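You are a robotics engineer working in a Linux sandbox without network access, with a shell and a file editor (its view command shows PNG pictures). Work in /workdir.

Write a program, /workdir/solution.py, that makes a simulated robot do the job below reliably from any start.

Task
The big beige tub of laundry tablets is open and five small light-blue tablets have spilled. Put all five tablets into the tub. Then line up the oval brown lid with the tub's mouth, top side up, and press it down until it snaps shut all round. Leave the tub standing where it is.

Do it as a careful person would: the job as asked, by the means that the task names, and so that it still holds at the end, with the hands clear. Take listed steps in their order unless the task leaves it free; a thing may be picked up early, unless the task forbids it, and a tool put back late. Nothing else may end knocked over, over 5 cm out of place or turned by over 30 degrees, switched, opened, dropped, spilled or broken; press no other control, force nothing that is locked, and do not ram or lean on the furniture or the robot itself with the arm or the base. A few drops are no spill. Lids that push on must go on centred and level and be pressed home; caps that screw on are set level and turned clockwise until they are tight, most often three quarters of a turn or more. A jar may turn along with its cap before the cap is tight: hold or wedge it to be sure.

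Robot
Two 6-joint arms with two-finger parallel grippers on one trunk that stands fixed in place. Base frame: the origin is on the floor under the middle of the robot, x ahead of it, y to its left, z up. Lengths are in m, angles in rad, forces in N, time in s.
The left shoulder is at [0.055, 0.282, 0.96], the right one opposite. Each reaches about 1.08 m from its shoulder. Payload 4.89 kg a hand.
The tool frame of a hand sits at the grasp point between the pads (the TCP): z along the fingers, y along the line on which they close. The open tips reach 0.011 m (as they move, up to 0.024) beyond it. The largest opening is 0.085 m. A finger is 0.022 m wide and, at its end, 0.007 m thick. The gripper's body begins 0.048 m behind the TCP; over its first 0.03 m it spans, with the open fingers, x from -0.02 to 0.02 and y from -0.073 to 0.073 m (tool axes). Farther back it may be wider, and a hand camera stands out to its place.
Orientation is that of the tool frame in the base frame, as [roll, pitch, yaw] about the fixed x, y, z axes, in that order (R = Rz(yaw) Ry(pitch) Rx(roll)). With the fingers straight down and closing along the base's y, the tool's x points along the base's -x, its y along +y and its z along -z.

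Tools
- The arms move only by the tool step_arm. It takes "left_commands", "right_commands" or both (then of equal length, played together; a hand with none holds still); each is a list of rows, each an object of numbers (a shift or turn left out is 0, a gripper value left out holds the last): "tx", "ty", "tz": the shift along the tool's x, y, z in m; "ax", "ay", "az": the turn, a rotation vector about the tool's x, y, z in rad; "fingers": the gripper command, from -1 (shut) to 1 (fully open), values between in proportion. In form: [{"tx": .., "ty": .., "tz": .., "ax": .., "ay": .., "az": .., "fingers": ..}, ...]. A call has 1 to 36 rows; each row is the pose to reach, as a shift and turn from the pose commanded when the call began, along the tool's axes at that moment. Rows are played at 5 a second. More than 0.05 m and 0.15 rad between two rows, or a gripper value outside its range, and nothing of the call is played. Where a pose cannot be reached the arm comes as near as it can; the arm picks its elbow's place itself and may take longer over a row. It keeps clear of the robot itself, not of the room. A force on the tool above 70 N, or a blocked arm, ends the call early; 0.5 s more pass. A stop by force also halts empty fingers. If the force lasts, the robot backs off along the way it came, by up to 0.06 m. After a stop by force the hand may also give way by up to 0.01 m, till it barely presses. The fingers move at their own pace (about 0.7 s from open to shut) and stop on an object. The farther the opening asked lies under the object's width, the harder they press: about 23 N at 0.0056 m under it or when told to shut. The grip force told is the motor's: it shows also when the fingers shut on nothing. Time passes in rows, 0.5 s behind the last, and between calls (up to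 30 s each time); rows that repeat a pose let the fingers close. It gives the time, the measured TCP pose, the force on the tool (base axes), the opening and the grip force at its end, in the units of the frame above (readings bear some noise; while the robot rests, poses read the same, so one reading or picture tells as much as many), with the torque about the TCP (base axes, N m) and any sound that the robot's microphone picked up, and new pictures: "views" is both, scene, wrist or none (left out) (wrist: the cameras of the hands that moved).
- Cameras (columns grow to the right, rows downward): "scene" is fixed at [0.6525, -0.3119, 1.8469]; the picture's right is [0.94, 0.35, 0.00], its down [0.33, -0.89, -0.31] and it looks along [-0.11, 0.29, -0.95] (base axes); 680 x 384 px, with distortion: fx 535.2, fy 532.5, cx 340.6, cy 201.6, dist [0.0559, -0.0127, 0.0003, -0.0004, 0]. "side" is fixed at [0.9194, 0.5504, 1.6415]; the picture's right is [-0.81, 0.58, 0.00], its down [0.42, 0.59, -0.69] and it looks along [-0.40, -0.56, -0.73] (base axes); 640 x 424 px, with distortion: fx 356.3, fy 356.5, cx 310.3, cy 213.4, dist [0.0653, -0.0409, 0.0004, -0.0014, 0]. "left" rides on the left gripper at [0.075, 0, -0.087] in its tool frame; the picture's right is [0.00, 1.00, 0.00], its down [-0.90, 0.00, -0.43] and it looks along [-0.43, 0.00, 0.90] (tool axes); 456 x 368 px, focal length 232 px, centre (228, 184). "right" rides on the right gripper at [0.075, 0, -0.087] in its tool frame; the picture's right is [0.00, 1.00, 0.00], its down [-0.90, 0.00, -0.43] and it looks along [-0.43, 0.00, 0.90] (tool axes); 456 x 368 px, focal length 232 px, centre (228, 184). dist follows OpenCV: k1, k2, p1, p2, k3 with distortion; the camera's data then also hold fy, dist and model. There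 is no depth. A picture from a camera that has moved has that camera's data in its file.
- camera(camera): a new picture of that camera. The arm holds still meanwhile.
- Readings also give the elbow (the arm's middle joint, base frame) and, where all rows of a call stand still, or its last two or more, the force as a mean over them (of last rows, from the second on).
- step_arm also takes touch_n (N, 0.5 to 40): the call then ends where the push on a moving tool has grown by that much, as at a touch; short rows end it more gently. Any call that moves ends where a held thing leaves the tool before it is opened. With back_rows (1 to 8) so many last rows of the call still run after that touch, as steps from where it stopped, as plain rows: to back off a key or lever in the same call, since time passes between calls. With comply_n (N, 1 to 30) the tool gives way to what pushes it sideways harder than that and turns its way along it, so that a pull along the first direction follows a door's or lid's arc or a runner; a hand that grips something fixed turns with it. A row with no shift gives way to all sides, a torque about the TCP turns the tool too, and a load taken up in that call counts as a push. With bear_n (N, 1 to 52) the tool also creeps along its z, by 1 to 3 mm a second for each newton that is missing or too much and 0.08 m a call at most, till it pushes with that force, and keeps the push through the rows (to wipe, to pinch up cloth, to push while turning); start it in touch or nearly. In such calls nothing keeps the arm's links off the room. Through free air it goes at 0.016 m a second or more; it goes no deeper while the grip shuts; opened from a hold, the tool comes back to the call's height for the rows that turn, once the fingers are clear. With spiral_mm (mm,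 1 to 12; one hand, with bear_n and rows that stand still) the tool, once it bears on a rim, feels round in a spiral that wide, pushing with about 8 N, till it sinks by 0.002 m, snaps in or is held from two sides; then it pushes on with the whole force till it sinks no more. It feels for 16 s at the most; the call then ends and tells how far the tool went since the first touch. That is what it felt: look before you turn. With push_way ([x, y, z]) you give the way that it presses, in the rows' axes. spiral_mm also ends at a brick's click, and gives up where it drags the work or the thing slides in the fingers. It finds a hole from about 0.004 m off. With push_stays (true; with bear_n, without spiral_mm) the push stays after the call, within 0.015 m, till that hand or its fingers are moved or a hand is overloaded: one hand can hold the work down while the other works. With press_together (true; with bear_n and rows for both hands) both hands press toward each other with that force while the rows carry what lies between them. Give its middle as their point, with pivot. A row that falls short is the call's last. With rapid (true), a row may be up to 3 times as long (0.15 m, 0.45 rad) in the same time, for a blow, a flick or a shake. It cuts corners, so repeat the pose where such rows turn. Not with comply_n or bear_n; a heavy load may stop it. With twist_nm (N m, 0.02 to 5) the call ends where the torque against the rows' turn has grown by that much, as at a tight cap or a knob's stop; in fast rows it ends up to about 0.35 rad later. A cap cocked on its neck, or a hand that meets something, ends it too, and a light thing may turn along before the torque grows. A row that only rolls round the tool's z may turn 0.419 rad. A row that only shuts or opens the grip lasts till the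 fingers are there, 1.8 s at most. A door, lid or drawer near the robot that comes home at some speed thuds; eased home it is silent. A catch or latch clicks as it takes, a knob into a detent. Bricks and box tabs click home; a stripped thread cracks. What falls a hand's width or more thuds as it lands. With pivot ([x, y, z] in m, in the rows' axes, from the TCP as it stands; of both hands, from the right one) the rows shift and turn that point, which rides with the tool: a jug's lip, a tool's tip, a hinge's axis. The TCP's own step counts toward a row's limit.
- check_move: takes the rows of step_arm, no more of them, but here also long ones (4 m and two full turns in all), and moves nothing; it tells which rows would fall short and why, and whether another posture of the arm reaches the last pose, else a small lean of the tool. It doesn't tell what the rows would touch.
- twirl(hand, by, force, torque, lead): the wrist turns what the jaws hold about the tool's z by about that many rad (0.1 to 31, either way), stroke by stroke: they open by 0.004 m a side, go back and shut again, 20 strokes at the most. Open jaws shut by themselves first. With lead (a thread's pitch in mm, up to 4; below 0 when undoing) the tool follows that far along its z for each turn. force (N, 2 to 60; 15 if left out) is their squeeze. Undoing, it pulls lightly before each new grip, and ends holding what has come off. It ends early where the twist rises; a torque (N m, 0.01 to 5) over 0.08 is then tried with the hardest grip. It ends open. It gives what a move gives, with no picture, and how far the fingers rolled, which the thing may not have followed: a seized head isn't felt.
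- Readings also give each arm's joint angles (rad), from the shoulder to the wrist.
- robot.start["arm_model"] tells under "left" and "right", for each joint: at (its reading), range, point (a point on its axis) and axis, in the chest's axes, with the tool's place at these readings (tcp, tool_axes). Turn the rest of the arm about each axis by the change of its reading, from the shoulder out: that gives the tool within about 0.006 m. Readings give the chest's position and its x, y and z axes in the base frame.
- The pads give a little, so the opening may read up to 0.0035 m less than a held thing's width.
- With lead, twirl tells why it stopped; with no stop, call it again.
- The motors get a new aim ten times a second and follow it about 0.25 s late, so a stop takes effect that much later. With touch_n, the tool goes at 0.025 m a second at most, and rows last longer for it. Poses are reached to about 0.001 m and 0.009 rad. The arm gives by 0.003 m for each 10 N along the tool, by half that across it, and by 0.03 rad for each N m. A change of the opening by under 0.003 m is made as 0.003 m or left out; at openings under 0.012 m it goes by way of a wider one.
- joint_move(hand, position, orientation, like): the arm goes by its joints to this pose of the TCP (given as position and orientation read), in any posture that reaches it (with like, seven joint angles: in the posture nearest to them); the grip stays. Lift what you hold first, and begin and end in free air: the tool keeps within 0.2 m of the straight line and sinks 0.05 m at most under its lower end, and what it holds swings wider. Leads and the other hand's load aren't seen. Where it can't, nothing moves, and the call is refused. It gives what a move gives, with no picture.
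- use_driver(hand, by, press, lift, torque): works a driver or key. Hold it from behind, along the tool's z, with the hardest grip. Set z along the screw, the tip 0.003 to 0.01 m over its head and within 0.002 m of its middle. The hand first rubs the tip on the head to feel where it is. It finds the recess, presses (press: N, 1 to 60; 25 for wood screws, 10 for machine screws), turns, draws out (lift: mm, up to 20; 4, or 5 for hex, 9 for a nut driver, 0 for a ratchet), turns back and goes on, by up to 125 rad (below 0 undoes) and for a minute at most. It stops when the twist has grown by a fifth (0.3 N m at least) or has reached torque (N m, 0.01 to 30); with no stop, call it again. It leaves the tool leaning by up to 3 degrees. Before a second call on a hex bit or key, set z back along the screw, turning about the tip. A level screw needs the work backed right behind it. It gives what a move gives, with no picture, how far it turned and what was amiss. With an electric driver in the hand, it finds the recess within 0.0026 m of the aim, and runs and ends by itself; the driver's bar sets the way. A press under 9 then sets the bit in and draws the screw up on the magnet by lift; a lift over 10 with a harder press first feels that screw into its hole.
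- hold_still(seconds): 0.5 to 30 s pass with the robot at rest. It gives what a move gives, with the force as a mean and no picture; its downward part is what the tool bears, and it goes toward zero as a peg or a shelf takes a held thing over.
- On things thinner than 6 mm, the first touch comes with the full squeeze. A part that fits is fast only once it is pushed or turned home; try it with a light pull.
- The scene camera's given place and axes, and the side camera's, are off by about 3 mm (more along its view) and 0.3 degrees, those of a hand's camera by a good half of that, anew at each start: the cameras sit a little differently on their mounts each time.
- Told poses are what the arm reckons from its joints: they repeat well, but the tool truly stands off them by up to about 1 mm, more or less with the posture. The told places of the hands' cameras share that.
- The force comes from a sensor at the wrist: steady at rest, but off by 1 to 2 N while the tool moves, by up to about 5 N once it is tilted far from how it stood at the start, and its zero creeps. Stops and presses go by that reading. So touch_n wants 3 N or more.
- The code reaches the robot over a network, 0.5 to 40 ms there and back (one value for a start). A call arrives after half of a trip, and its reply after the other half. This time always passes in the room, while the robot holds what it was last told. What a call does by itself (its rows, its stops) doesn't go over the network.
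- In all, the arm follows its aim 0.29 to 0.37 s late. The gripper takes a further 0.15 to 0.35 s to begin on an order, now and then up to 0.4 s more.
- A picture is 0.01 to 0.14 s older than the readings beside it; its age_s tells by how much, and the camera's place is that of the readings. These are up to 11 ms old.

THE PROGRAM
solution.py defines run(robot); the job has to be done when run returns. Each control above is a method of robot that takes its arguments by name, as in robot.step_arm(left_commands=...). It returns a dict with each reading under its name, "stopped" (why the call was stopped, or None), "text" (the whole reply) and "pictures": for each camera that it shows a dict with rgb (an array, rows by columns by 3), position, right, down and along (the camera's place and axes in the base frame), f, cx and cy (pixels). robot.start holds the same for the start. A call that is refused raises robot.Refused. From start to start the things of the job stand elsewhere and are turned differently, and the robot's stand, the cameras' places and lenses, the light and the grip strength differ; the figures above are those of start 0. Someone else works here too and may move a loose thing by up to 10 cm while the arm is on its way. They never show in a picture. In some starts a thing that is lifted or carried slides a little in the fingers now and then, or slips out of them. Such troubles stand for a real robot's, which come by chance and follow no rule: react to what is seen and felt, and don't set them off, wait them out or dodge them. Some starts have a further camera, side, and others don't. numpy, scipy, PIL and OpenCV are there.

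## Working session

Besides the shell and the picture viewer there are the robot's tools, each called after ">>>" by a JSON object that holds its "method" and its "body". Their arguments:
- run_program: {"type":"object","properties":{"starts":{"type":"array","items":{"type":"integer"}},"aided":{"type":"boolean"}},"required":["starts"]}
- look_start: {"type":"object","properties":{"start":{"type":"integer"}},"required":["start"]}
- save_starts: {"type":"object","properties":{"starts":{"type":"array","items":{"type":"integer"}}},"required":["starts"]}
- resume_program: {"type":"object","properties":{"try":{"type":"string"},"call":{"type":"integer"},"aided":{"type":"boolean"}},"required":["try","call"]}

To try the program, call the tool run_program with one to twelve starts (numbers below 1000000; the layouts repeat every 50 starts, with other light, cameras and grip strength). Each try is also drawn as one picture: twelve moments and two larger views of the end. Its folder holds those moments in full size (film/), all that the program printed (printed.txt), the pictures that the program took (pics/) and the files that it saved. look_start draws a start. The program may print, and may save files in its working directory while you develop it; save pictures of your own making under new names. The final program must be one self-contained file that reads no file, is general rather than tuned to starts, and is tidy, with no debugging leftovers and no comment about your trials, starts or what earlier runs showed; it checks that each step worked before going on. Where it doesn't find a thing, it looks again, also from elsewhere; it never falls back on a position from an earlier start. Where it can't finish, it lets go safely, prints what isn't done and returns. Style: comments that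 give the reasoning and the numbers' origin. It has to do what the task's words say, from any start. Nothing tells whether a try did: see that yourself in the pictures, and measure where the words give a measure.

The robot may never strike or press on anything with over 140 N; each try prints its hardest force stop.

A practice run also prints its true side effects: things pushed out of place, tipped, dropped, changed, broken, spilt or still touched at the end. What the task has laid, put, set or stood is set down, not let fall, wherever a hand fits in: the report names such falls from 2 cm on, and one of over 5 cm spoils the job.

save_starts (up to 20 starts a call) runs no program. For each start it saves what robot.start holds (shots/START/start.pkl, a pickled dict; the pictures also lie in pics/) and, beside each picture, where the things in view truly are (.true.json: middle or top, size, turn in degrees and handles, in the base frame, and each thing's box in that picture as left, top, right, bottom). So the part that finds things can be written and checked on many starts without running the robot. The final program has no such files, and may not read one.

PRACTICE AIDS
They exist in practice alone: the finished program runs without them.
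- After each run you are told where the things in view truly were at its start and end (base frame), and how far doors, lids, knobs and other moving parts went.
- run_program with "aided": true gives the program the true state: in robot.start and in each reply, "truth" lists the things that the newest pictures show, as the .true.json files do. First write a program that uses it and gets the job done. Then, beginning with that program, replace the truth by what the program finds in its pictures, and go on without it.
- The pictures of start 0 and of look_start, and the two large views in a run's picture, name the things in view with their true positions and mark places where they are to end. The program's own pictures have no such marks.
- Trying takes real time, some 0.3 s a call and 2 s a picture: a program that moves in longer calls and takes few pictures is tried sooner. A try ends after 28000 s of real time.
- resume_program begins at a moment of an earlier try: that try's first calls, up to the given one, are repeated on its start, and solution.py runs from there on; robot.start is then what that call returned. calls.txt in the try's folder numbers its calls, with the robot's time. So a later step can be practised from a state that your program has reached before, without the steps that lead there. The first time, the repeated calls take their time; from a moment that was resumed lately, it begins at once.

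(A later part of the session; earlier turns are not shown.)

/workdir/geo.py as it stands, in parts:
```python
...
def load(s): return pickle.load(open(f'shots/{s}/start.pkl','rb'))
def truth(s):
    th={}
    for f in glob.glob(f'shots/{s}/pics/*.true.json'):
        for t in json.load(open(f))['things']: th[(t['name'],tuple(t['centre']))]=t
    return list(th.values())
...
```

```bash
cd /workdir && cat dev/a_head.py && cat dev/b_vision.py
```

```text
"""Put five laundry tablets into their tub, set the oval lid on it and press it shut.

The fixed cameras find the things roughly, the hand cameras measure them from close by just
before each grasp or release, and every path is checked against a model of arm, tub and room.
Lengths are in m, angles in rad, forces in N; places are in the base frame unless said otherwise.
"""
from collections import namedtuple
from itertools import product

import cv2
import numpy as np
from scipy.ndimage import map_coordinates
from scipy.optimize import least_squares
from scipy.spatial.transform import Rotation

# ------------------------------------------------------------------------------------------------
# Sizes of the things, measured in close pictures. Where they stand is found anew at each run.
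# ------------------------------------------------------------------------------------------------
BOARD_Z = 0.766                     # top of the ironing board
TABLE_Z = 0.720                     # top of the table under it
BOARD_SIZE = (0.333, 1.03)          # along x and y; it lies square to the robot
RIM_Z = BOARD_Z + 0.212
OVAL_POWER = 2.6                    # tub and lid are superellipses of this power
MOUTH = (0.0676, 0.0455)            # half axes of the rim's inner edge
TUB_PROFILE = np.array([            # height, half length and half width of the barrel's outside
    [BOARD_Z, 0.088, 0.058], [0.80, 0.098, 0.066], [0.86, 0.108, 0.073],
    [0.92, 0.104, 0.070], [RIM_Z, 0.071, 0.048]])
LID = (0.074, 0.050)                # half axes of the lid's upright skirt
LID_TOP = (0.050, 0.033)            # half axes of its flat top
SKIRT_H, LID_H = 0.008, 0.020
TABLET = (0.038, 0.028, 0.018)      # a blue layer on a white one
TABLET_COUNT = 5

# Other things in the room, as boxes (x0, x1, y0, y1, top) from the board's near left corner.
FURNISHINGS = np.array([
    [0.355, 0.60, -0.66, -0.28, 0.915],     # the iron's carton
    [0.400, 0.60, -0.45, -0.28, 0.965],     # the iron's handle
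    [0.460, 0.60, -0.45, -0.28, 1.020],     # the iron's tip
    [0.520, 0.70, -0.70, -0.25, 1.100],     # the carton's open flap
    [0.350, 0.70, -1.20, -0.80, 1.080],     # bottles
    [0.150, 0.34, -0.97, -0.69, 0.800],     # clothes pegs
    [0.250, 0.62, 0.07, 0.27, 0.800],       # the iron's dock
    [-0.300, -0.16, -0.86, -0.74, 1.090],   # handles of broom and dustpan
    [0.680, 0.90, -1.50, 1.50, 2.000]])     # the wall

Oval = namedtuple("Oval", "centre yaw score")           # centre: of the mouth, of the lid's base
Tablet = namedtuple("Tablet", "centre yaw size score")  # size: along yaw, across it, upright


def turn_z(yaw):
    c, s = np.cos(yaw), np.sin(yaw)
    return np.array([[c, -s, 0], [s, c, 0], [0, 0, 1.0]])


def wrap(angle, period=2 * np.pi):
    return (angle + period / 2) % period - period / 2


def unit(v):
    return v / np.linalg.norm(v, axis=-1, keepdims=True)


def apart(a, b):
    """Distance seen from above."""
    return float(np.hypot(a[0] - b[0], a[1] - b[1]))


def oval_radius(u, v, a, b):
    """1 on the oval, less inside it."""
    return (np.abs(u / a) ** OVAL_POWER + np.abs(v / b) ** OVAL_POWER) ** (1 / OVAL_POWER)


def oval_points(axes, height=0.0, count=120):
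    t = np.linspace(0, 2 * np.pi, count, endpoint=False)
    r = 1 / oval_radius(np.cos(t), np.sin(t), *axes)
    return np.column_stack([r * np.cos(t), r * np.sin(t), np.full(count, height)])


def tip_reach(opening):
    """How far the finger tips stand beyond the TCP, as felt on a flat top at each opening."""
    return np.interp(opening, [0.0, 0.028, 0.05, 0.07, 0.085], [0.024, 0.0235, 0.0208, 0.016, 0.011])


# ------------------------------------------------------------------------------------------------
# Seeing
# ------------------------------------------------------------------------------------------------
LIGHT, RED, GREEN = 0, 1, 2


class View:
    """One picture, as log brightness, log(red / blue) and excess green.

    Once balanced, all three are 0 on the board's grey cover, whatever the light and the camera.
    """

    def __init__(self, picture, hand=None):
        self.position = np.array(picture["position"], float)
        self.axes = np.column_stack([picture["right"], picture["down"], picture["along"]])
        self.focal = np.array([picture["f"], picture.get("fy", picture["f"])], float)
        self.middle = np.array([picture["cx"], picture["cy"]]) - 0.5    # as an array index
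        self.dist = picture.get("dist")
        self.hand = hand                                                # TCP, tool axes, opening
        self.rgb = cv2.GaussianBlur(np.asarray(picture["rgb"], np.float32), (0, 0), 0.6) + 3
        r, g, b = np.moveaxis(np.log(self.rgb), -1, 0)
        self.colour = np.dstack([(r + g + b) / 3, r - b, g - (r + b) / 2])

    def project(self, points):
        q = (np.asarray(points) - self.position) @ self.axes
        depth = np.maximum(q[..., 2], 1e-3)
        x, y = q[..., 0] / depth, q[..., 1] / depth
        if self.dist is not None:
            k1, k2, p1, p2, k3 = self.dist
            r2 = np.minimum(x * x + y * y, 1.5)     # the polynomial folds back far outside
            k = 1 + r2 * (k1 + r2 * (k2 + r2 * k3))
            x, y = (x * k + 2 * p1 * x * y + p2 * (r2 + 2 * x * x),
                    y * k + p1 * (r2 + 2 * y * y) + 2 * p2 * x * y)
        return np.stack([x, y], -1) * self.focal + self.middle

    def shows(self, points, tub=None):
        """Which points are in the picture and hidden neither by the hand nor by the tub."""
        points = np.asarray(points)
        uv = self.project(points)
        seen = ((uv > 2) & (uv < np.array(self.rgb.shape[1::-1]) - 3)).all(-1)
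        if self.hand is not None:
            # The gripper is a slab about its x = 0 plane: see where each ray crosses its faces.
            tcp, axes, opening = self.hand
            eye, q = (self.position - tcp) @ axes, (points - tcp) @ axes
            for face in (0.012, -0.012):
                t = (eye[0] - face) / np.maximum(eye[0] - q[..., 0], 1e-6)
                y, z = eye[1] + t * (q[..., 1] - eye[1]), eye[2] + t * (q[..., 2] - eye[2])
                fingers = (z < tip_reach(opening) + 0.003) & (np.abs(y) > opening / 2 - 0.003)
                seen &= ~((t < 1) & (fingers | (z < -0.047)))
        if tub is not None:
            eye, q = (self.position - tub.centre) @ turn_z(tub.yaw), (points - tub.centre) @ turn_z(tub.yaw)
            for z in np.linspace(BOARD_Z + 0.02, RIM_Z, 9):
                a, b = (np.interp(z, TUB_PROFILE[:, 0], TUB_PROFILE[:, k]) for k in (1, 2))
                t = (z - self.position[2]) / (points[..., 2] - self.position[2])
                seen &= oval_radius(eye[0] + t * (q[..., 0] - eye[0]), eye[1] + t * (q[..., 1] - eye[1]), a, b) > 1
        return seen

    def sample(self, points):
        uv = self.project(points).astype(np.float32)
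        return cv2.remap(self.colour, uv[..., 0], uv[..., 1], cv2.INTER_LINEAR, borderMode=cv2.BORDER_REPLICATE)

    def balance(self, corner, tub=None):
        """Take the cover as the grey card: it is the commonest colour in the board's outline."""
        points = level_grid(corner + [0.01, -0.68], corner + [0.32, -0.01], BOARD_Z, 0.003)
        colours = self.sample(points)[self.shows(points, tub)]
        if len(colours) < 200:
            colours = self.colour[::4, ::4].reshape(-1, 3)
        self.colour -= np.median(colours[colours[:, LIGHT] >= np.percentile(colours[:, LIGHT], 35)], axis=0)
        return self


def level_grid(low, high, z, step):
    """Points on a level plane; the first index runs along x, the second along y."""
    x, y = (low[k] + step * np.arange(round((high[k] - low[k]) / step) + 1) for k in (0, 1))
    return np.stack(np.broadcast_arrays(x[:, None], y[None, :], z), -1)


def ramp(value, none, full):
    return np.clip((value - none) / (full - none), 0, 1)


def correlate(image, kernel):
    return cv2.filter2D(image.astype(np.float32), -1, kernel.astype(np.float32), borderType=cv2.BORDER_CONSTANT)


def find_board(views):
    """The board's near left corner: its cover is brighter than the table along three edges."""
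    step = 0.003
    points = level_grid((0.3, -0.6), (1.2, 0.8), BOARD_Z, step)
    width, length = round(BOARD_SIZE[0] / step), round(0.6 / step)
    total = 0
    for view in views:
        light, seen = view.sample(points)[..., LIGHT], view.shows(points)
        rise = [np.clip(np.roll(light, -2, k) - np.roll(light, 2, k), -0.15, 0.15)
                * (np.roll(seen, -2, k) & np.roll(seen, 2, k)) for k in (0, 1)]
        long_edge = cv2.blur(rise[0], (length, 1), anchor=(length - 1, 0), borderType=cv2.BORDER_CONSTANT)
        end_edge = cv2.blur(rise[1], (1, width), anchor=(0, 0), borderType=cv2.BORDER_CONSTANT)
        total = total + long_edge - np.roll(long_edge, -width, 0) - end_edge
    total = total[:-width]
    i, j = np.unravel_index(total.argmax(), total.shape)
    return points[i, j, :2] if total[i, j] > 0.15 else None


def find_oval(views, belongs, axes, z, low, high, tub=None):
    """The best place and turn for an oval patch with none of its colour around it.

    belongs maps colours to 0..1. The score is 1 for a perfect patch seen whole in all views.
    """
    step, half = 0.003, 32
    points = level_grid(np.array(low) - half * step, np.array(high) + half * step, z, step)
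    seen = [view.shows(points, tub) for view in views]
    votes = sum((belongs(view.sample(points)) - 0.5) * s for view, s in zip(views, seen))
    votes = votes / np.maximum(sum(s.astype(int) for s in seen), 1)
    offsets = level_grid([-half * step] * 2, [half * step] * 2, 0, step)
    best = Oval(None, 0, -1)
    for yaw in np.radians(np.arange(0, 180, 6)):
        q = offsets @ turn_z(yaw)
        r = oval_radius(q[..., 0], q[..., 1], *axes)
        inside, around = r < 0.97, (r > 1.03) & (r < 1.25)
        score = correlate(votes, inside / inside.sum() - around / around.sum())[half:-half, half:-half]
        i, j = np.unravel_index(score.argmax(), score.shape)
        if score[i, j] > best.score:
            best = Oval(points[i + half, j + half], yaw, float(score[i, j]))
    return best


def dark(colour):
    """The tub's inside has under half the cover's brightness."""
    return ramp(colour[..., LIGHT], -0.4, -0.75)


def brown(colour):
    """The lid's redness is about 0.44, less where it shines; the tub is brighter and greener."""
    return (ramp(colour[..., RED], 0.08, 0.22) * ramp(colour[..., LIGHT], -0.05, -0.25)
            * ramp(colour[..., GREEN], 0.05, 0.01))


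def blue(colour):
    """The tablets' redness is about -0.45; the cover's blue-grey flowers reach -0.15."""
    return ramp(colour[..., RED], -0.14, -0.32) * ramp(colour[..., GREEN], 0.0, 0.06)


def fit_outline(views, outline, centre, yaw, contrast, leeway, reaches, tub=None):
    """Move an outline onto the edges in the pictures; gives the Oval, with its tilt (rad).

    contrast rates the step between the colours just inside and just outside an edge. leeway is
    how far x, y, z, yaw and the two tilts are expected to be off. reaches are the distances (m)
    searched to either side of the outline, round by round. The score is the part of the
    visible outline that ends on an edge, or 0 where too little of it shows.
    """
    first = np.r_[centre, yaw, 0, 0]

    def placed(x):
        return outline @ (turn_z(x[3]) @ Rotation.from_rotvec([x[4], x[5], 0]).as_matrix()).T + x[:3]

    x = first
    for reach in reaches:
        edges = []
        for view in views:
            points = placed(x)
            uv = view.project(points)
            tangent = unit(np.roll(uv, -1, 0) - np.roll(uv, 1, 0))
            normal = tangent[:, ::-1] * [1, -1]
            normal *= np.sign(np.sum((uv - uv.mean(0)) * normal))
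            pixels = max(2.0, reach * view.focal[0] / np.linalg.norm(x[:3] - view.position))
            along = np.arange(-pixels - 1, pixels + 1.01, 0.25)
            q = uv[:, None] + normal[:, None] * along[:, None]
            rgb = np.stack([map_coordinates(view.rgb[..., k], (q[..., 1], q[..., 0]), order=1, mode="nearest")
                            for k in range(3)], -1)
            steps = contrast(rgb[:, :-8], rgb[:, 8:])
            peak = steps.argmax(1)
            shown = view.shows(points, tub)
            found = shown & (steps.max(1) > 0.06 * rgb[:, :4].mean((1, 2)))
            edges.append((view, found, uv + normal * along[peak + 4, None], normal, shown))

        def misses(x):
            points = placed(x)
            return np.concatenate([((view.project(points) - at) * normal).sum(1)[found]
                                   for view, found, at, normal, _ in edges])

        # Edges of other things are outliers; the leeway holds what the edges leave open.
        scale = max(0.4, pixels / 5)
        x = least_squares(lambda x: np.r_[misses(x), 0.4 * (x - first) / leeway], x, x_scale=leeway,
                          loss="cauchy", f_scale=scale, max_nfev=25).x
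    shown = sum(edge[-1].sum() for edge in edges)
    score = (np.abs(misses(x)) < 0.8).sum() / shown if shown > 0.25 * len(outline) else 0.0
    return Oval(x[:3], x[3], float(score)), float(np.hypot(x[4], x[5]))


def brighter_outside(inside, outside):
    return (outside - inside).mean(-1)


def bluer_outside(inside, outside):
    """Cover and tub both hold more green and blue than the brown lid."""
    return (outside - inside)[..., 1:].mean(-1)


def fit_mouth(views, tub, height_leeway=1e-4):
    leeway = np.array([0.02, 0.02, height_leeway, 0.2, 1e-4, 1e-4])
    return fit_outline(views, oval_points(MOUTH), tub.centre, tub.yaw, brighter_outside, leeway,
                       (0.010, 0.004, 0.0015, 0.001))[0]


def find_tub(views, corner):
    """The tub's mouth, a dark oval at the rim's height; None where it does not show."""
    tub = find_oval(views, dark, MOUTH, RIM_Z, corner + [0.02, -0.75], corner + [0.32, -0.02])
    if tub.score < 0.4:
        return None
    tub = fit_mouth(views, tub)
    return tub if tub.score > 0.3 else None


def find_lid(views, corner, tub):
    lid = find_oval(views, brown, LID, BOARD_Z + SKIRT_H, corner + [0.0, -0.9], corner + [0.34, 0.0], tub)
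    return lid._replace(centre=lid.centre - [0, 0, SKIRT_H]) if lid.score > 0.45 else None


def tablet_postures():
    """Size as it lies, the side that is blue, and the turn after which it looks the same."""
    long, wide, thick = TABLET
    return [((long, wide, thick), (0, 0, 1), np.pi), ((long, wide, thick), (0, 0, -1), np.pi),
            ((long, thick, wide), (0, 1, 0), 2 * np.pi), ((wide, thick, long), (0, 1, 0), 2 * np.pi)]


def draw_tablet(eye, size, blue_side, yaw, step, half):
    """Masks of a tablet's blue faces, white top and white sides, as cast from the eye onto the
    level plane through its middle. eye is given from that middle."""
    size, blue_side, axes = np.array(size), np.array(blue_side), turn_z(yaw)
    layer = size * (1 - 0.5 * np.abs(blue_side))
    corners = np.array(list(product((-0.5, 0.5), repeat=3)))
    image = np.zeros((4 * (2 * half + 1),) * 2, np.uint8)

    def paint(points, value):
        points = points @ axes.T
        cast = eye[:2] + (points[:, :2] - eye[:2]) * (eye[2] / (eye[2] - points[:, 2:]))
        pixels = np.round(16 * (4 * (cast[:, ::-1] / step + half) + 1.5)).astype(np.int32)
        cv2.fillConvexPoly(image, cv2.convexHull(pixels), value, shift=4)

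    nearer = 1 if eye @ axes @ blue_side > 0 else -1
    for side in (-nearer, nearer):
        box = corners * layer + side * blue_side * size / 4
        paint(box, 1 if side > 0 else 3)
        if side < 0:
            paint(box[corners[:, 2] > 0], 2)
    return [cv2.resize((image == k).astype(np.float32), None, fx=0.25, fy=0.25, interpolation=cv2.INTER_AREA)
            for k in (1, 2, 3)]


def fit_tablet(view, near, floor, tub, step=0.001):
    """The tablet that best explains the blue and white round a place, lying any way up.

    The score is 1 where every face has its colour and no blue is left over beside it.
    """
    half, slack = round(0.04 / step), round(0.024 / step)

    def best_of(place, size, blue_side, yaws, slack):
        span = (half + slack) * step
        points = level_grid(place[:2] - span, place[:2] + span, floor + size[2] / 2, step)
        colour, seen = view.sample(points), view.shows(points, tub)
        is_blue = blue(colour)
        cover = np.percentile(colour[..., LIGHT][seen], 60) if seen.any() else 0
        is_white = ramp(colour[..., LIGHT] - cover, 0.03, 0.13) * ramp(np.abs(colour[..., RED]), 0.25, 0.15)
        # White differs less from the cover than blue does, so it counts less.
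        evidence = [((2 * is_blue - 1) * seen).astype(np.float32),
                    ((0.5 * (2 * is_white - 1) - is_blue) * seen).astype(np.float32),
                    (-is_blue * seen).astype(np.float32)]
        eye = view.position - [place[0], place[1], floor + size[2] / 2]
        fits = []
        for yaw in yaws:
            masks = draw_tablet(eye, size, blue_side, yaw, step, half)
            gain = sum(cv2.matchTemplate(e, m, cv2.TM_CCORR) for e, m in zip(evidence, masks))
            i, j = np.unravel_index(gain.argmax(), gain.shape)
            score = gain[i, j] / (masks[0].sum() + 0.5 * masks[1].sum())
            fits.append((gain[i, j], Tablet(points[i + half, j + half], yaw, size, float(score)), blue_side))
        return max(fits, key=lambda fit: fit[0])

    rough = [best_of(near, size, side, np.arange(0, period, np.radians(12)), slack)
             for size, side, period in tablet_postures()]
    fine = [best_of(t.centre, t.size, side, t.yaw + np.radians(np.arange(-10, 11, 2)), 4)
            for _, t, side in sorted(rough, key=lambda fit: -fit[0])[:2]]
    return max(fine, key=lambda fit: fit[0])[1]


def floor_under(place, corner):
    x, y = place[0] - corner[0], corner[1] - place[1]
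    return BOARD_Z if 0 < x < BOARD_SIZE[0] + 0.005 and 0 < y < BOARD_SIZE[1] else TABLE_Z


def blue_spots(view, low, high, z, tub):
    """Middles of the blue patches that could be a tablet, or the blue edge of an upturned one."""
    step = 0.0015
    points = level_grid(low, high, z, step)
    mask = (blue(view.sample(points)) > 0.5) & view.shows(points, tub)
    count, labels, stats, _ = cv2.connectedComponentsWithStats(mask.astype(np.uint8))
    face = TABLET[0] * TABLET[1] / step ** 2
    spots = []
    for k in range(1, count):
        if 0.05 * face < stats[k, cv2.CC_STAT_AREA] < 4 * face:
            patch = points[labels == k]
            spots.append(patch.mean(0))
    return spots


def find_tablets(views, corner, tub):
    """All tablets on the board or on the table beside it; the clearest view of each counts."""
    found = []
    for view in views:
        for spot in blue_spots(view, corner + [-0.03, -0.85], corner + [0.5, 0.2], BOARD_Z + 0.012, tub):
            floor = floor_under(spot, corner)
            spot = view.position + (spot - view.position) * (view.position[2] - floor - 0.012) / (view.position[2] - spot[2])
            x, y = spot[:2] - corner
            if any(x0 - 0.005 < x < x1 and y0 - 0.01 < y < y1 + 0.01 and top > 0.8 - 1e-6 and x0 > 0.2
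                   for x0, x1, y0, y1, top in FURNISHINGS):
                continue    # the iron and its dock are blue too
            tablet = fit_tablet(view, spot, floor, tub, step=0.002)
            if tablet.score > 0.3:
                found.append(tablet)
    tablets = []
    for tablet in sorted(found, key=lambda t: -t.score):
        if all(apart(tablet.centre, other.centre) > 0.024 for other in tablets):
            tablets.append(tablet)
    return tablets
```

```bash
cd /workdir && cat dev/lib0.py && cat geo.py && cat t_coarse.py && cat mont.py && cat pr.sh && ls runs dev
```

```text
import numpy as np, cv2, pickle
from scipy.spatial.transform import Rotation as Rot
def rpy(o): return Rot.from_euler('xyz',o).as_matrix()
def down(yaw): return Rot.from_euler('z',yaw).as_matrix()@np.diag([-1.,1,-1])
def frame(z,x):
    z=np.array(z,float);z/=np.linalg.norm(z);x=np.array(x,float);x-=z*(x@z);x/=np.linalg.norm(x)
    return np.column_stack([x,np.cross(z,x),z])
def fing(w): return float(np.clip(2*w/0.085-1,-1,1))
class Bot:
    def __init__(s,robot):
        s.r=robot; s.last=robot.start; s.n=0
    def pose(s,h): return np.array(s.last[h+'_position']),rpy(s.last[h+'_orientation'])
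    def upd(s,rep):
        d=dict(s.last); d.update(rep); s.last=d; return rep
    def rows(s,h,p,R,step=0.04,ang=0.13,n=None,w=None):
        p0,R0=s.pose(h); d=R0.T@(np.array(p)-p0); a=Rot.from_matrix(R0.T@R).as_rotvec()
        n=n or max(1,int(np.ceil(max(np.linalg.norm(d)/step,np.linalg.norm(a)/ang))))
        rows=[]
        for i in range(1,n+1):
            t=i/n; r=dict(zip(('tx','ty','tz','ax','ay','az'),map(float,np.r_[d*t,a*t])))
            if w is not None: r['fingers']=fing(w)
            rows.append(r)
        return rows
    def go(s,h,p,R=None,step=0.04,w=None,hold=0,quiet=False,**k):
        if R is None: R=s.pose(h)[1]
        while True:
            rows=s.rows(h,p,R,step,w=w); rows+=[rows[-1]]*hold
            rep=s.upd(s.r.step_arm(**{h+'_commands':rows[:36]},**k))
            if len(rows)<=36 or rep['stopped']: break
        if not quiet: s.say(h,'go',rep,p)
        return rep
    def say(s,h,tag,rep,p=None):
        extra=[l for l in rep['text'].split('\n') if not l.startswith(('left_','right_','clock','chest','left joints','right joints','stopped'))]
        print(tag,h,'t',rep.get('clock'),'want',None if p is None else np.round(p,4),'at',rep.get(h+'_position'),rep.get(h+'_orientation'),'F',rep.get(h+'_ft_force'),'T',rep.get(h+'_torque'),'w',rep.get(h+'_grip_width'),rep.get(h+'_grip_force'),'q',rep.get(h+'_joint angles'),'stop',rep['stopped'],extra)
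    def grip(s,h,w):
        rep=s.upd(s.r.step_arm(**{h+'_commands':[{'fingers':fing(w)}]*2})); s.say(h,'grip',rep); return rep
    def pic(s,c):
        rep=s.r.camera(camera=c); return rep['pictures'][c]
    def look(s,h,cam,target,xhint):
        # tool pose whose camera sits at cam and looks at target; xhint ~ tool x direction
        Rc=frame(np.array(target)-np.array(cam),xhint)
        R=Rc@Rot.from_euler('y',0.4435).as_matrix()
        p=np.array(cam)-R@np.array([0.075,0,-0.087])
        return p,R
import numpy as np,cv2,pickle,json,glob
def load(s): return pickle.load(open(f'shots/{s}/start.pkl','rb'))
def truth(s):
    th={}
    for f in glob.glob(f'shots/{s}/pics/*.true.json'):
        for t in json.load(open(f))['things']: th[(t['name'],tuple(t['centre']))]=t
    return list(th.values())
def proj(p,P):
    P=np.asarray(P,float); d=P-np.asarray(p['position'])
    z=d@np.asarray(p['along']); x=d@np.asarray(p['right'])/z; y=d@np.asarray(p['down'])/z
    if 'dist' in p:
        k1,k2,p1,p2,k3=p['dist']; r2=x*x+y*y; k=1+k1*r2+k2*r2**2+k3*r2**3
        x,y=x*k+2*p1*x*y+p2*(r2+2*x*x), y*k+p1*(r2+2*y*y)+2*p2*x*y
    return np.stack([p['cx']+p['f']*x,p['cy']+p.get('fy',p['f'])*y],-1)
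def ortho(p,z,x0,x1,y0,y1,res):
    xs=np.arange(x1,x0,-res); ys=np.arange(y1,y0,-res)
    X,Y=np.meshgrid(xs,ys,indexing='ij')
    uv=proj(p,np.stack([X,Y,np.full_like(X,z)],-1)).astype(np.float32)
    return cv2.remap(p['rgb'],uv[...,0],uv[...,1],cv2.INTER_CUBIC)
def loadpic(f):
    p=json.load(open(f.replace('.png','.json'))); 
    for k in ('position','right','down','along'): p[k]=np.array(p[k])
    p['rgb']=cv2.imread(f)[...,::-1].copy(); return p
def ray(p,uv):
    uv=np.asarray(uv,float); x=(uv[...,0]-p['cx'])/p['f']; y=(uv[...,1]-p['cy'])/p.get('fy',p['f'])
    if 'dist' in p:
        k1,k2,p1,p2,k3=p['dist']; x0,y0=x,y
        for _ in range(8):
            r2=x*x+y*y; k=1+k1*r2+k2*r2**2+k3*r2**3
            x,y=(x0-2*p1*x*y-p2*(r2+2*x*x))/k,(y0-p1*(r2+2*y*y)-2*p2*x*y)/k
    d=x[...,None]*p['right']+y[...,None]*p['down']+p['along']
    return d/np.linalg.norm(d,axis=-1,keepdims=True)
def onz(p,uv,z):
    d=ray(p,uv); return p['position']+d*((z-p['position'][2])/d[...,2])[...,None]
def tri(obs):
    A=np.zeros((3,3));b=np.zeros(3)
    for p,uv in obs:
        d=ray(p,uv);M=np.eye(3)-np.outer(d,d);A+=M;b+=M@p['position']
    return np.linalg.solve(A,b)
import sys,time
from geo import load,truth,pickle
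exec(open('dev/a_head.py').read()+open('dev/b_vision.py').read())
L=pickle.load(open('lids.pkl','rb'))
def views(d,names):
    return [View(d['pictures'][c],(np.array(d[c+'_position']),Rotation.from_euler('xyz',d[c+'_orientation']).as_matrix(),0.085) if c in('left','right') else None) for c in names]
names=sys.argv[1].split(',')
E=[];t0=time.time()
for s in range(50):
    d=load(s);V=views(d,names);T=truth(s); tt=[t for t in T if 'tub' in t['name']][0]; tabs=[t for t in T if t['name']=='laundry tablet']
    c=find_board(V)
    if c is None: print(s,'no board');continue
    ec=(c-(np.array(L[s])+[-0.13,0.578]))*1000
    for v in V:v.balance(c)
    tub=find_tub(V,c)
    if tub is None: print(s,'no tub');continue
    for v in V:v.balance(c,tub)
    lid=find_lid(V,c,tub)
    found=find_tablets(V,c,tub)
    er=[min([apart(t['centre'],f.centre) for f in found]+[9])*1000 for t in tabs]
    fp=[(f.centre.round(3).tolist(),round(f.score,2)) for f in found if min(apart(t['centre'],f.centre) for t in tabs)>0.02]
    row=[*ec,apart(tub.centre,tt['centre'])*1000,np.degrees(wrap(tub.yaw-np.radians(tt['yaw']),np.pi)),tub.score,apart(lid.centre,L[s])*1000 if lid else 999,lid.score if lid else 0,max(er),min(f.score for f in found)]
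    E.append(row)
    if abs(ec).max()>10 or row[2]>8 or row[5]>12 or max(er)>10 or fp or len(tabs)!=5: print(s,np.round(row,2).tolist(),np.round(er).tolist(),fp,len(tabs))
print(np.percentile(E,[0,10,50,90,100],axis=0).round(2),(time.time()-t0)/50)
import cv2,numpy as np,sys
def mont(files,out,cols=3,scale=1.0,labels=None,gamma=1.0):
    ims=[]
    for i,f in enumerate(files):
        im=cv2.imread(f) if isinstance(f,str) else f
        if gamma!=1: im=(255*(im/255.)**gamma).astype(np.uint8)
        im=cv2.resize(im,None,fx=scale,fy=scale,interpolation=cv2.INTER_CUBIC if scale>1 else cv2.INTER_AREA)
        if labels: cv2.putText(im,str(labels[i]),(4,16),0,0.55,(0,255,255),1)
        ims.append(im)
    h=max(i.shape[0] for i in ims);w=max(i.shape[1] for i in ims)
    rows=(len(ims)+cols-1)//cols
    M=np.zeros((rows*h,cols*w,3),np.uint8)
    for i,im in enumerate(ims): M[i//cols*h:i//cols*h+im.shape[0],i%cols*w:i%cols*w+im.shape[1]]=im
    cv2.imwrite(out,M)
#!/bin/bash
sed -e 's/ q \[[^]]*\]//' -e 's/; the commanded pose now lies on the row.s line, as far along as the tool got//' -e 's/ T \[[^]]*\]//' "$1" | cut -c1-${2:-260}
dev:
a_head.py
b_vision.py
e1.py
e2.py
e3.py
e4.py
lib0.py

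runs:
002_start1
005_start0
006_start0
007_start0
008_start0
009_start0
010_start0
```

View /workdir/start0/pics/000_scene.png

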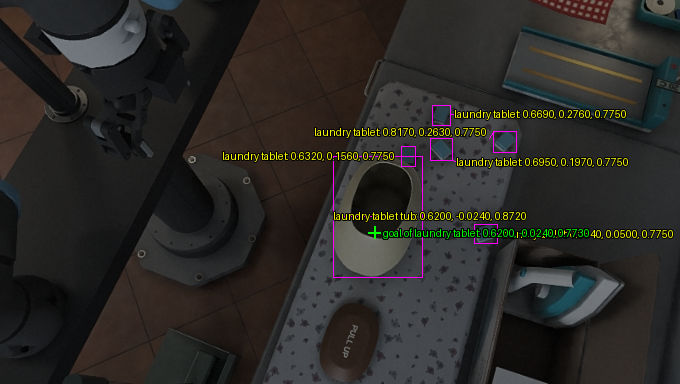

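View /workdir/start0/pics/000_side.png

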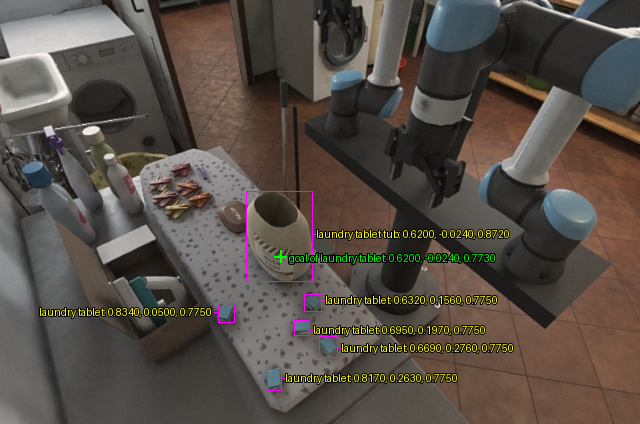

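```bash
cd /workdir && python -c "
from geo import *
d=load(0)
import pprint
print(d['text'])
pprint.pprint(d['arm_model'],width=200)
print(d.keys())
print(truth(0))
"; cat dev/e3.py; ls runs/007_start0 runs/007_start0/pics
```

```text
clock: 0.0
left_position: [0.4904, 0.2713, 1.2042]
left_orientation: [3.141, -0.002, 3.14]
left_ft_force: [0.0, 0.0, 0.0]
left_torque: [0.0, 0.0, 0.0]
left_grip_width: 0.0851
left_grip_force: 0.1
left_joint angles: [0.033, -0.12, 0.0, 1.527, 1.405, 1.571, 0.033]
left_elbow: [0.009, 0.4149, 1.382]
right_position: [0.3683, -0.1213, 1.2979]
right_orientation: [-3.14, -0.001, 3.141]
right_ft_force: [0.0, 0.0, 0.0]
right_torque: [0.0, 0.0, 0.0]
right_grip_width: 0.0851
right_grip_force: 0.1
right_joint angles: [0.452, -0.119, 0.0, 1.274, 1.154, 1.573, 0.452]
right_elbow: [0.011, -0.436, 1.3819]
chest position: [-0.0001, -0.0001, 0.9601]
chest axes: [[1.0, -0.0002, 0.0], [0.0002, 1.0, 0.0], [0.0, 0.0, 1.0]]
{'left': {'at': [0.03403, -0.12078, 0.0, 1.52664, 1.40464, 1.57097, 0.03299],
          'axis': [[0.0, 0.0, -1.0], [0.0339, 0.9994, 0.0], [0.0, 0.0, 0.0], [0.0339, 0.9994, 0.0], [-0.0339, -0.9994, 0.0], [0.9994, -0.0339, -0.0014], [0.0014, -0.0002, 1.0]],
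          'point': [[0.06, 0.42, 0.0], [0.0553, 0.2821, 0.0], [0.0553, 0.2821, 0.0], [0.0086, 0.4147, 0.4219], [0.3951, 0.4016, 0.4862], [0.3908, 0.2747, 0.4862], [0.4906, 0.2713, 0.3861]],
          'range': [[-2.96706, 2.96706], [-1.65806, 1.95477], [0.0, 0.0], [0.03491, 2.86234], [-1.15192, 4.76475], [-2.96706, 2.96706], [-3.05433, 3.05433]],
          'slides': [False, False, False, False, False, False, False],
          'tcp': [0.4904, 0.2713, 0.2441],
          'tool_axes': [[-1.0, 0.0009, 0.0014], [0.0009, 1.0, 0.0002], [-0.0014, 0.0002, -1.0]]},
 'right': {'at': [0.45256, -0.11921, 0.0, 1.27496, 1.15436, 1.57167, 0.45187],
           'axis': [[0.0, 0.0, 1.0], [-0.4372, 0.8993, 0.0], [0.0, 0.0, 0.0], [-0.4372, 0.8993, 0.0], [0.4372, -0.8993, 0.0], [-0.8993, -0.4372, 0.0015], [-0.0009, -0.0015, -1.0]],
           'point': [[0.06, -0.42, 0.0], [-0.0003, -0.2959, 0.0], [-0.0003, -0.2959, 0.0], [0.0115, -0.4358, 0.422], [0.3341, -0.279, 0.5801], [0.2786, -0.1647, 0.5801], [0.3684, -0.1212, 0.4799]],
           'range': [[-2.96706, 2.96706], [-1.65806, 1.95477], [0.0, 0.0], [0.03491, 2.86234], [-1.15192, 4.76475], [-2.96706, 2.96706], [-3.05433, 3.05433]],
           'slides': [False, False, False, False, False, False, False],
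           'tcp': [0.3683, -0.1214, 0.3379],
           'tool_axes': [[-1.0, -0.0007, 0.0009], [-0.0007, 1.0, -0.0015], [-0.0009, -0.0015, -1.0]]}}
dict_keys(['stopped', 'text', 'clock', 'left_position', 'left_orientation', 'left_ft_force', 'left_torque', 'left_grip_width', 'left_grip_force', 'left_joint angles', 'left_elbow', 'right_position', 'right_orientation', 'right_ft_force', 'right_torque', 'right_grip_width', 'right_grip_force', 'right_joint angles', 'right_elbow', 'chest position', 'chest axes', 'pictures', 'arm_model'])
[{'name': 'laundry tablet', 'centre': [0.817, 0.263, 0.775], 'size': [0.038, 0.028, 0.018], 'yaw': -114.0, 'tilt': 0, 'foot_top_z': [0.766, 0.784], 'box': [216, 228, 232, 243]}, {'name': 'laundry tablet tub', 'centre': [0.62, -0.024, 0.872], 'size': [0.216, 0.146, 0.212], 'yaw': 91.0, 'tilt': 0, 'foot_top_z': [0.766, 0.978], 'box': [0, 141, 143, 239]}, {'name': 'laundry tablet', 'centre': [0.695, 0.197, 0.775], 'size': [0.038, 0.028, 0.018], 'yaw': 148.0, 'tilt': 0, 'foot_top_z': [0.766, 0.784], 'box': [189, 187, 206, 205]}, {'name': 'laundry tablet', 'centre': [0.669, 0.276, 0.775], 'size': [0.038, 0.028, 0.018], 'yaw': 91.0, 'tilt': 0, 'foot_top_z': [0.766, 0.784], 'box': [221, 180, 237, 193]}, {'name': 'laundry tablet', 'centre': [0.834, 0.05, 0.775], 'size': [0.038, 0.028, 0.018], 'yaw': 40.0, 'tilt': 0, 'foot_top_z': [0.766, 0.784], 'box': [142, 232, 156, 248]}, {'name': 'laundry tablet', 'centre': [0.632, 0.156, 0.775], 'size': [0.038, 0.028, 0.018], 'yaw': 103.0, 'tilt': 0, 'foot_top_z': [0.766, 0.784], 'box': [169, 165, 189, 180]}]
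def tr(rep,key):
    return [(t['centre'],t.get('yaw'),t.get('tilt'),t.get('foot_top_z')) for t in rep.get('truth',[]) if key in t['name']]
def run(robot):
    b=Bot(robot)
    b.go('right',[0.45,-0.3,1.25],down(0))
    tub=np.array([0.62,-0.024])
    for (x,y,yaw),depth in [((0.669,0.276,91),0.03),((0.695,0.197,148),0.06)]:
        R=down(np.radians(yaw-180))
        b.go('left',[x,y,1.05],R,w=0.05,quiet=True)
        b.go('left',[x,y,0.83],R,quiet=True); b.pic('left')
        b.go('left',[x,y,0.793],R,step=0.015,hold=1)
        b.grip('left',0.02); b.pic('left')
        b.go('left',[x,y,1.04],R)
        R=down(0)
        b.go('left',[*tub,1.04],R,hold=1); b.pic('left')
        b.go('left',[*tub,0.978-depth],R,step=0.005,touch_n=4); b.pic('left'); b.pic('side')
        b.grip('left',0.04); b.pic('left')
        b.go('left',[*tub,1.06],R)
    b.go('left',[0.5,0.3,1.15],down(0),w=0.085)
    R=down(-np.pi/2)
    y=-0.25-0.065
    b.go('right',[0.65,y,1.0],R)
    b.go('right',[0.65,y,0.82],R,hold=1)
    b.go('right',[0.65,y,0.7795],R,step=0.01,hold=1)
    b.grip('right',0.07)
    b.go('right',[0.65,y,1.03],R,step=0.02)
    R=down(np.radians(-89))
    P=tub-0.065*R[:2,0]
    b.go('right',[*P,1.03],R,step=0.02,hold=1); print(tr(robot.camera(camera='right'),'lid'))
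    b.go('right',[*P,1.0],R,step=0.01,hold=1); print(tr(robot.camera(camera='right'),'lid'))
    for z in (0.994,0.991,0.988,0.985):
        rep=b.go('right',[*P,z],R,step=0.001,touch_n=3); print(tr(robot.camera(camera='right'),'tub'))
        if rep['stopped']: break
    b.grip('right',0.085); print(tr(robot.camera(camera='right'),'tub'))
    b.go('right',[*P,1.05],R,step=0.01); print(tr(robot.camera(camera='right'),'tub'))
    b.go('right',[*tub,1.05],R,w=0.0,hold=3)
    b.go('right',[*tub,1.0],R,step=0.002,touch_n=4)
    for i in range(12):
        p=b.pose('right')[0]
        rep=b.go('right',[*tub,p[2]-0.002],R,hold=2); print(tr(robot.camera(camera='right'),'tub'))
        if rep['right_ft_force'][2]>50: break
    b.go('right',[*tub,1.1],R,w=0.085); print(tr(robot.camera(camera='right'),'tub')); b.pic('side')
runs/007_start0:
calls.txt
film
film.png
pics
printed.txt
solution.py

runs/007_start0/pics:
000_left.json
000_left.png
000_right.json
000_right.png
000_scene.json
000_scene.png
000_side.json
000_side.png
005_left.json
005_left.png
009_left.json
009_left.png
013_left.json
013_left.png
015_left.json
015_left.png
016_side.json
016_side.png
019_left.json
019_left.png
024_left.json
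024_left.png
027_left.json
027_left.png
031_left.json
031_left.png
034_left.json
034_left.png
035_side.json
035_side.png
037_left.json
037_left.png
049_right.json
049_right.png
051_right.json
051_right.png
054_right.json
054_right.png
056_right.json
056_right.png
058_right.json
058_right.png
064_right.json
064_right.png
066_right.json
066_right.png
068_right.json
068_right.png
070_right.json
070_right.png
073_right.json
073_right.png
075_right.json
075_right.png
077_right.json
077_right.png
079_right.json
079_right.png
082_right.json
082_right.png
084_right.json
084_right.png
086_right.json
086_right.png
088_right.json
088_right.png
091_right.json
091_right.png
092_side.json
092_side.png
```

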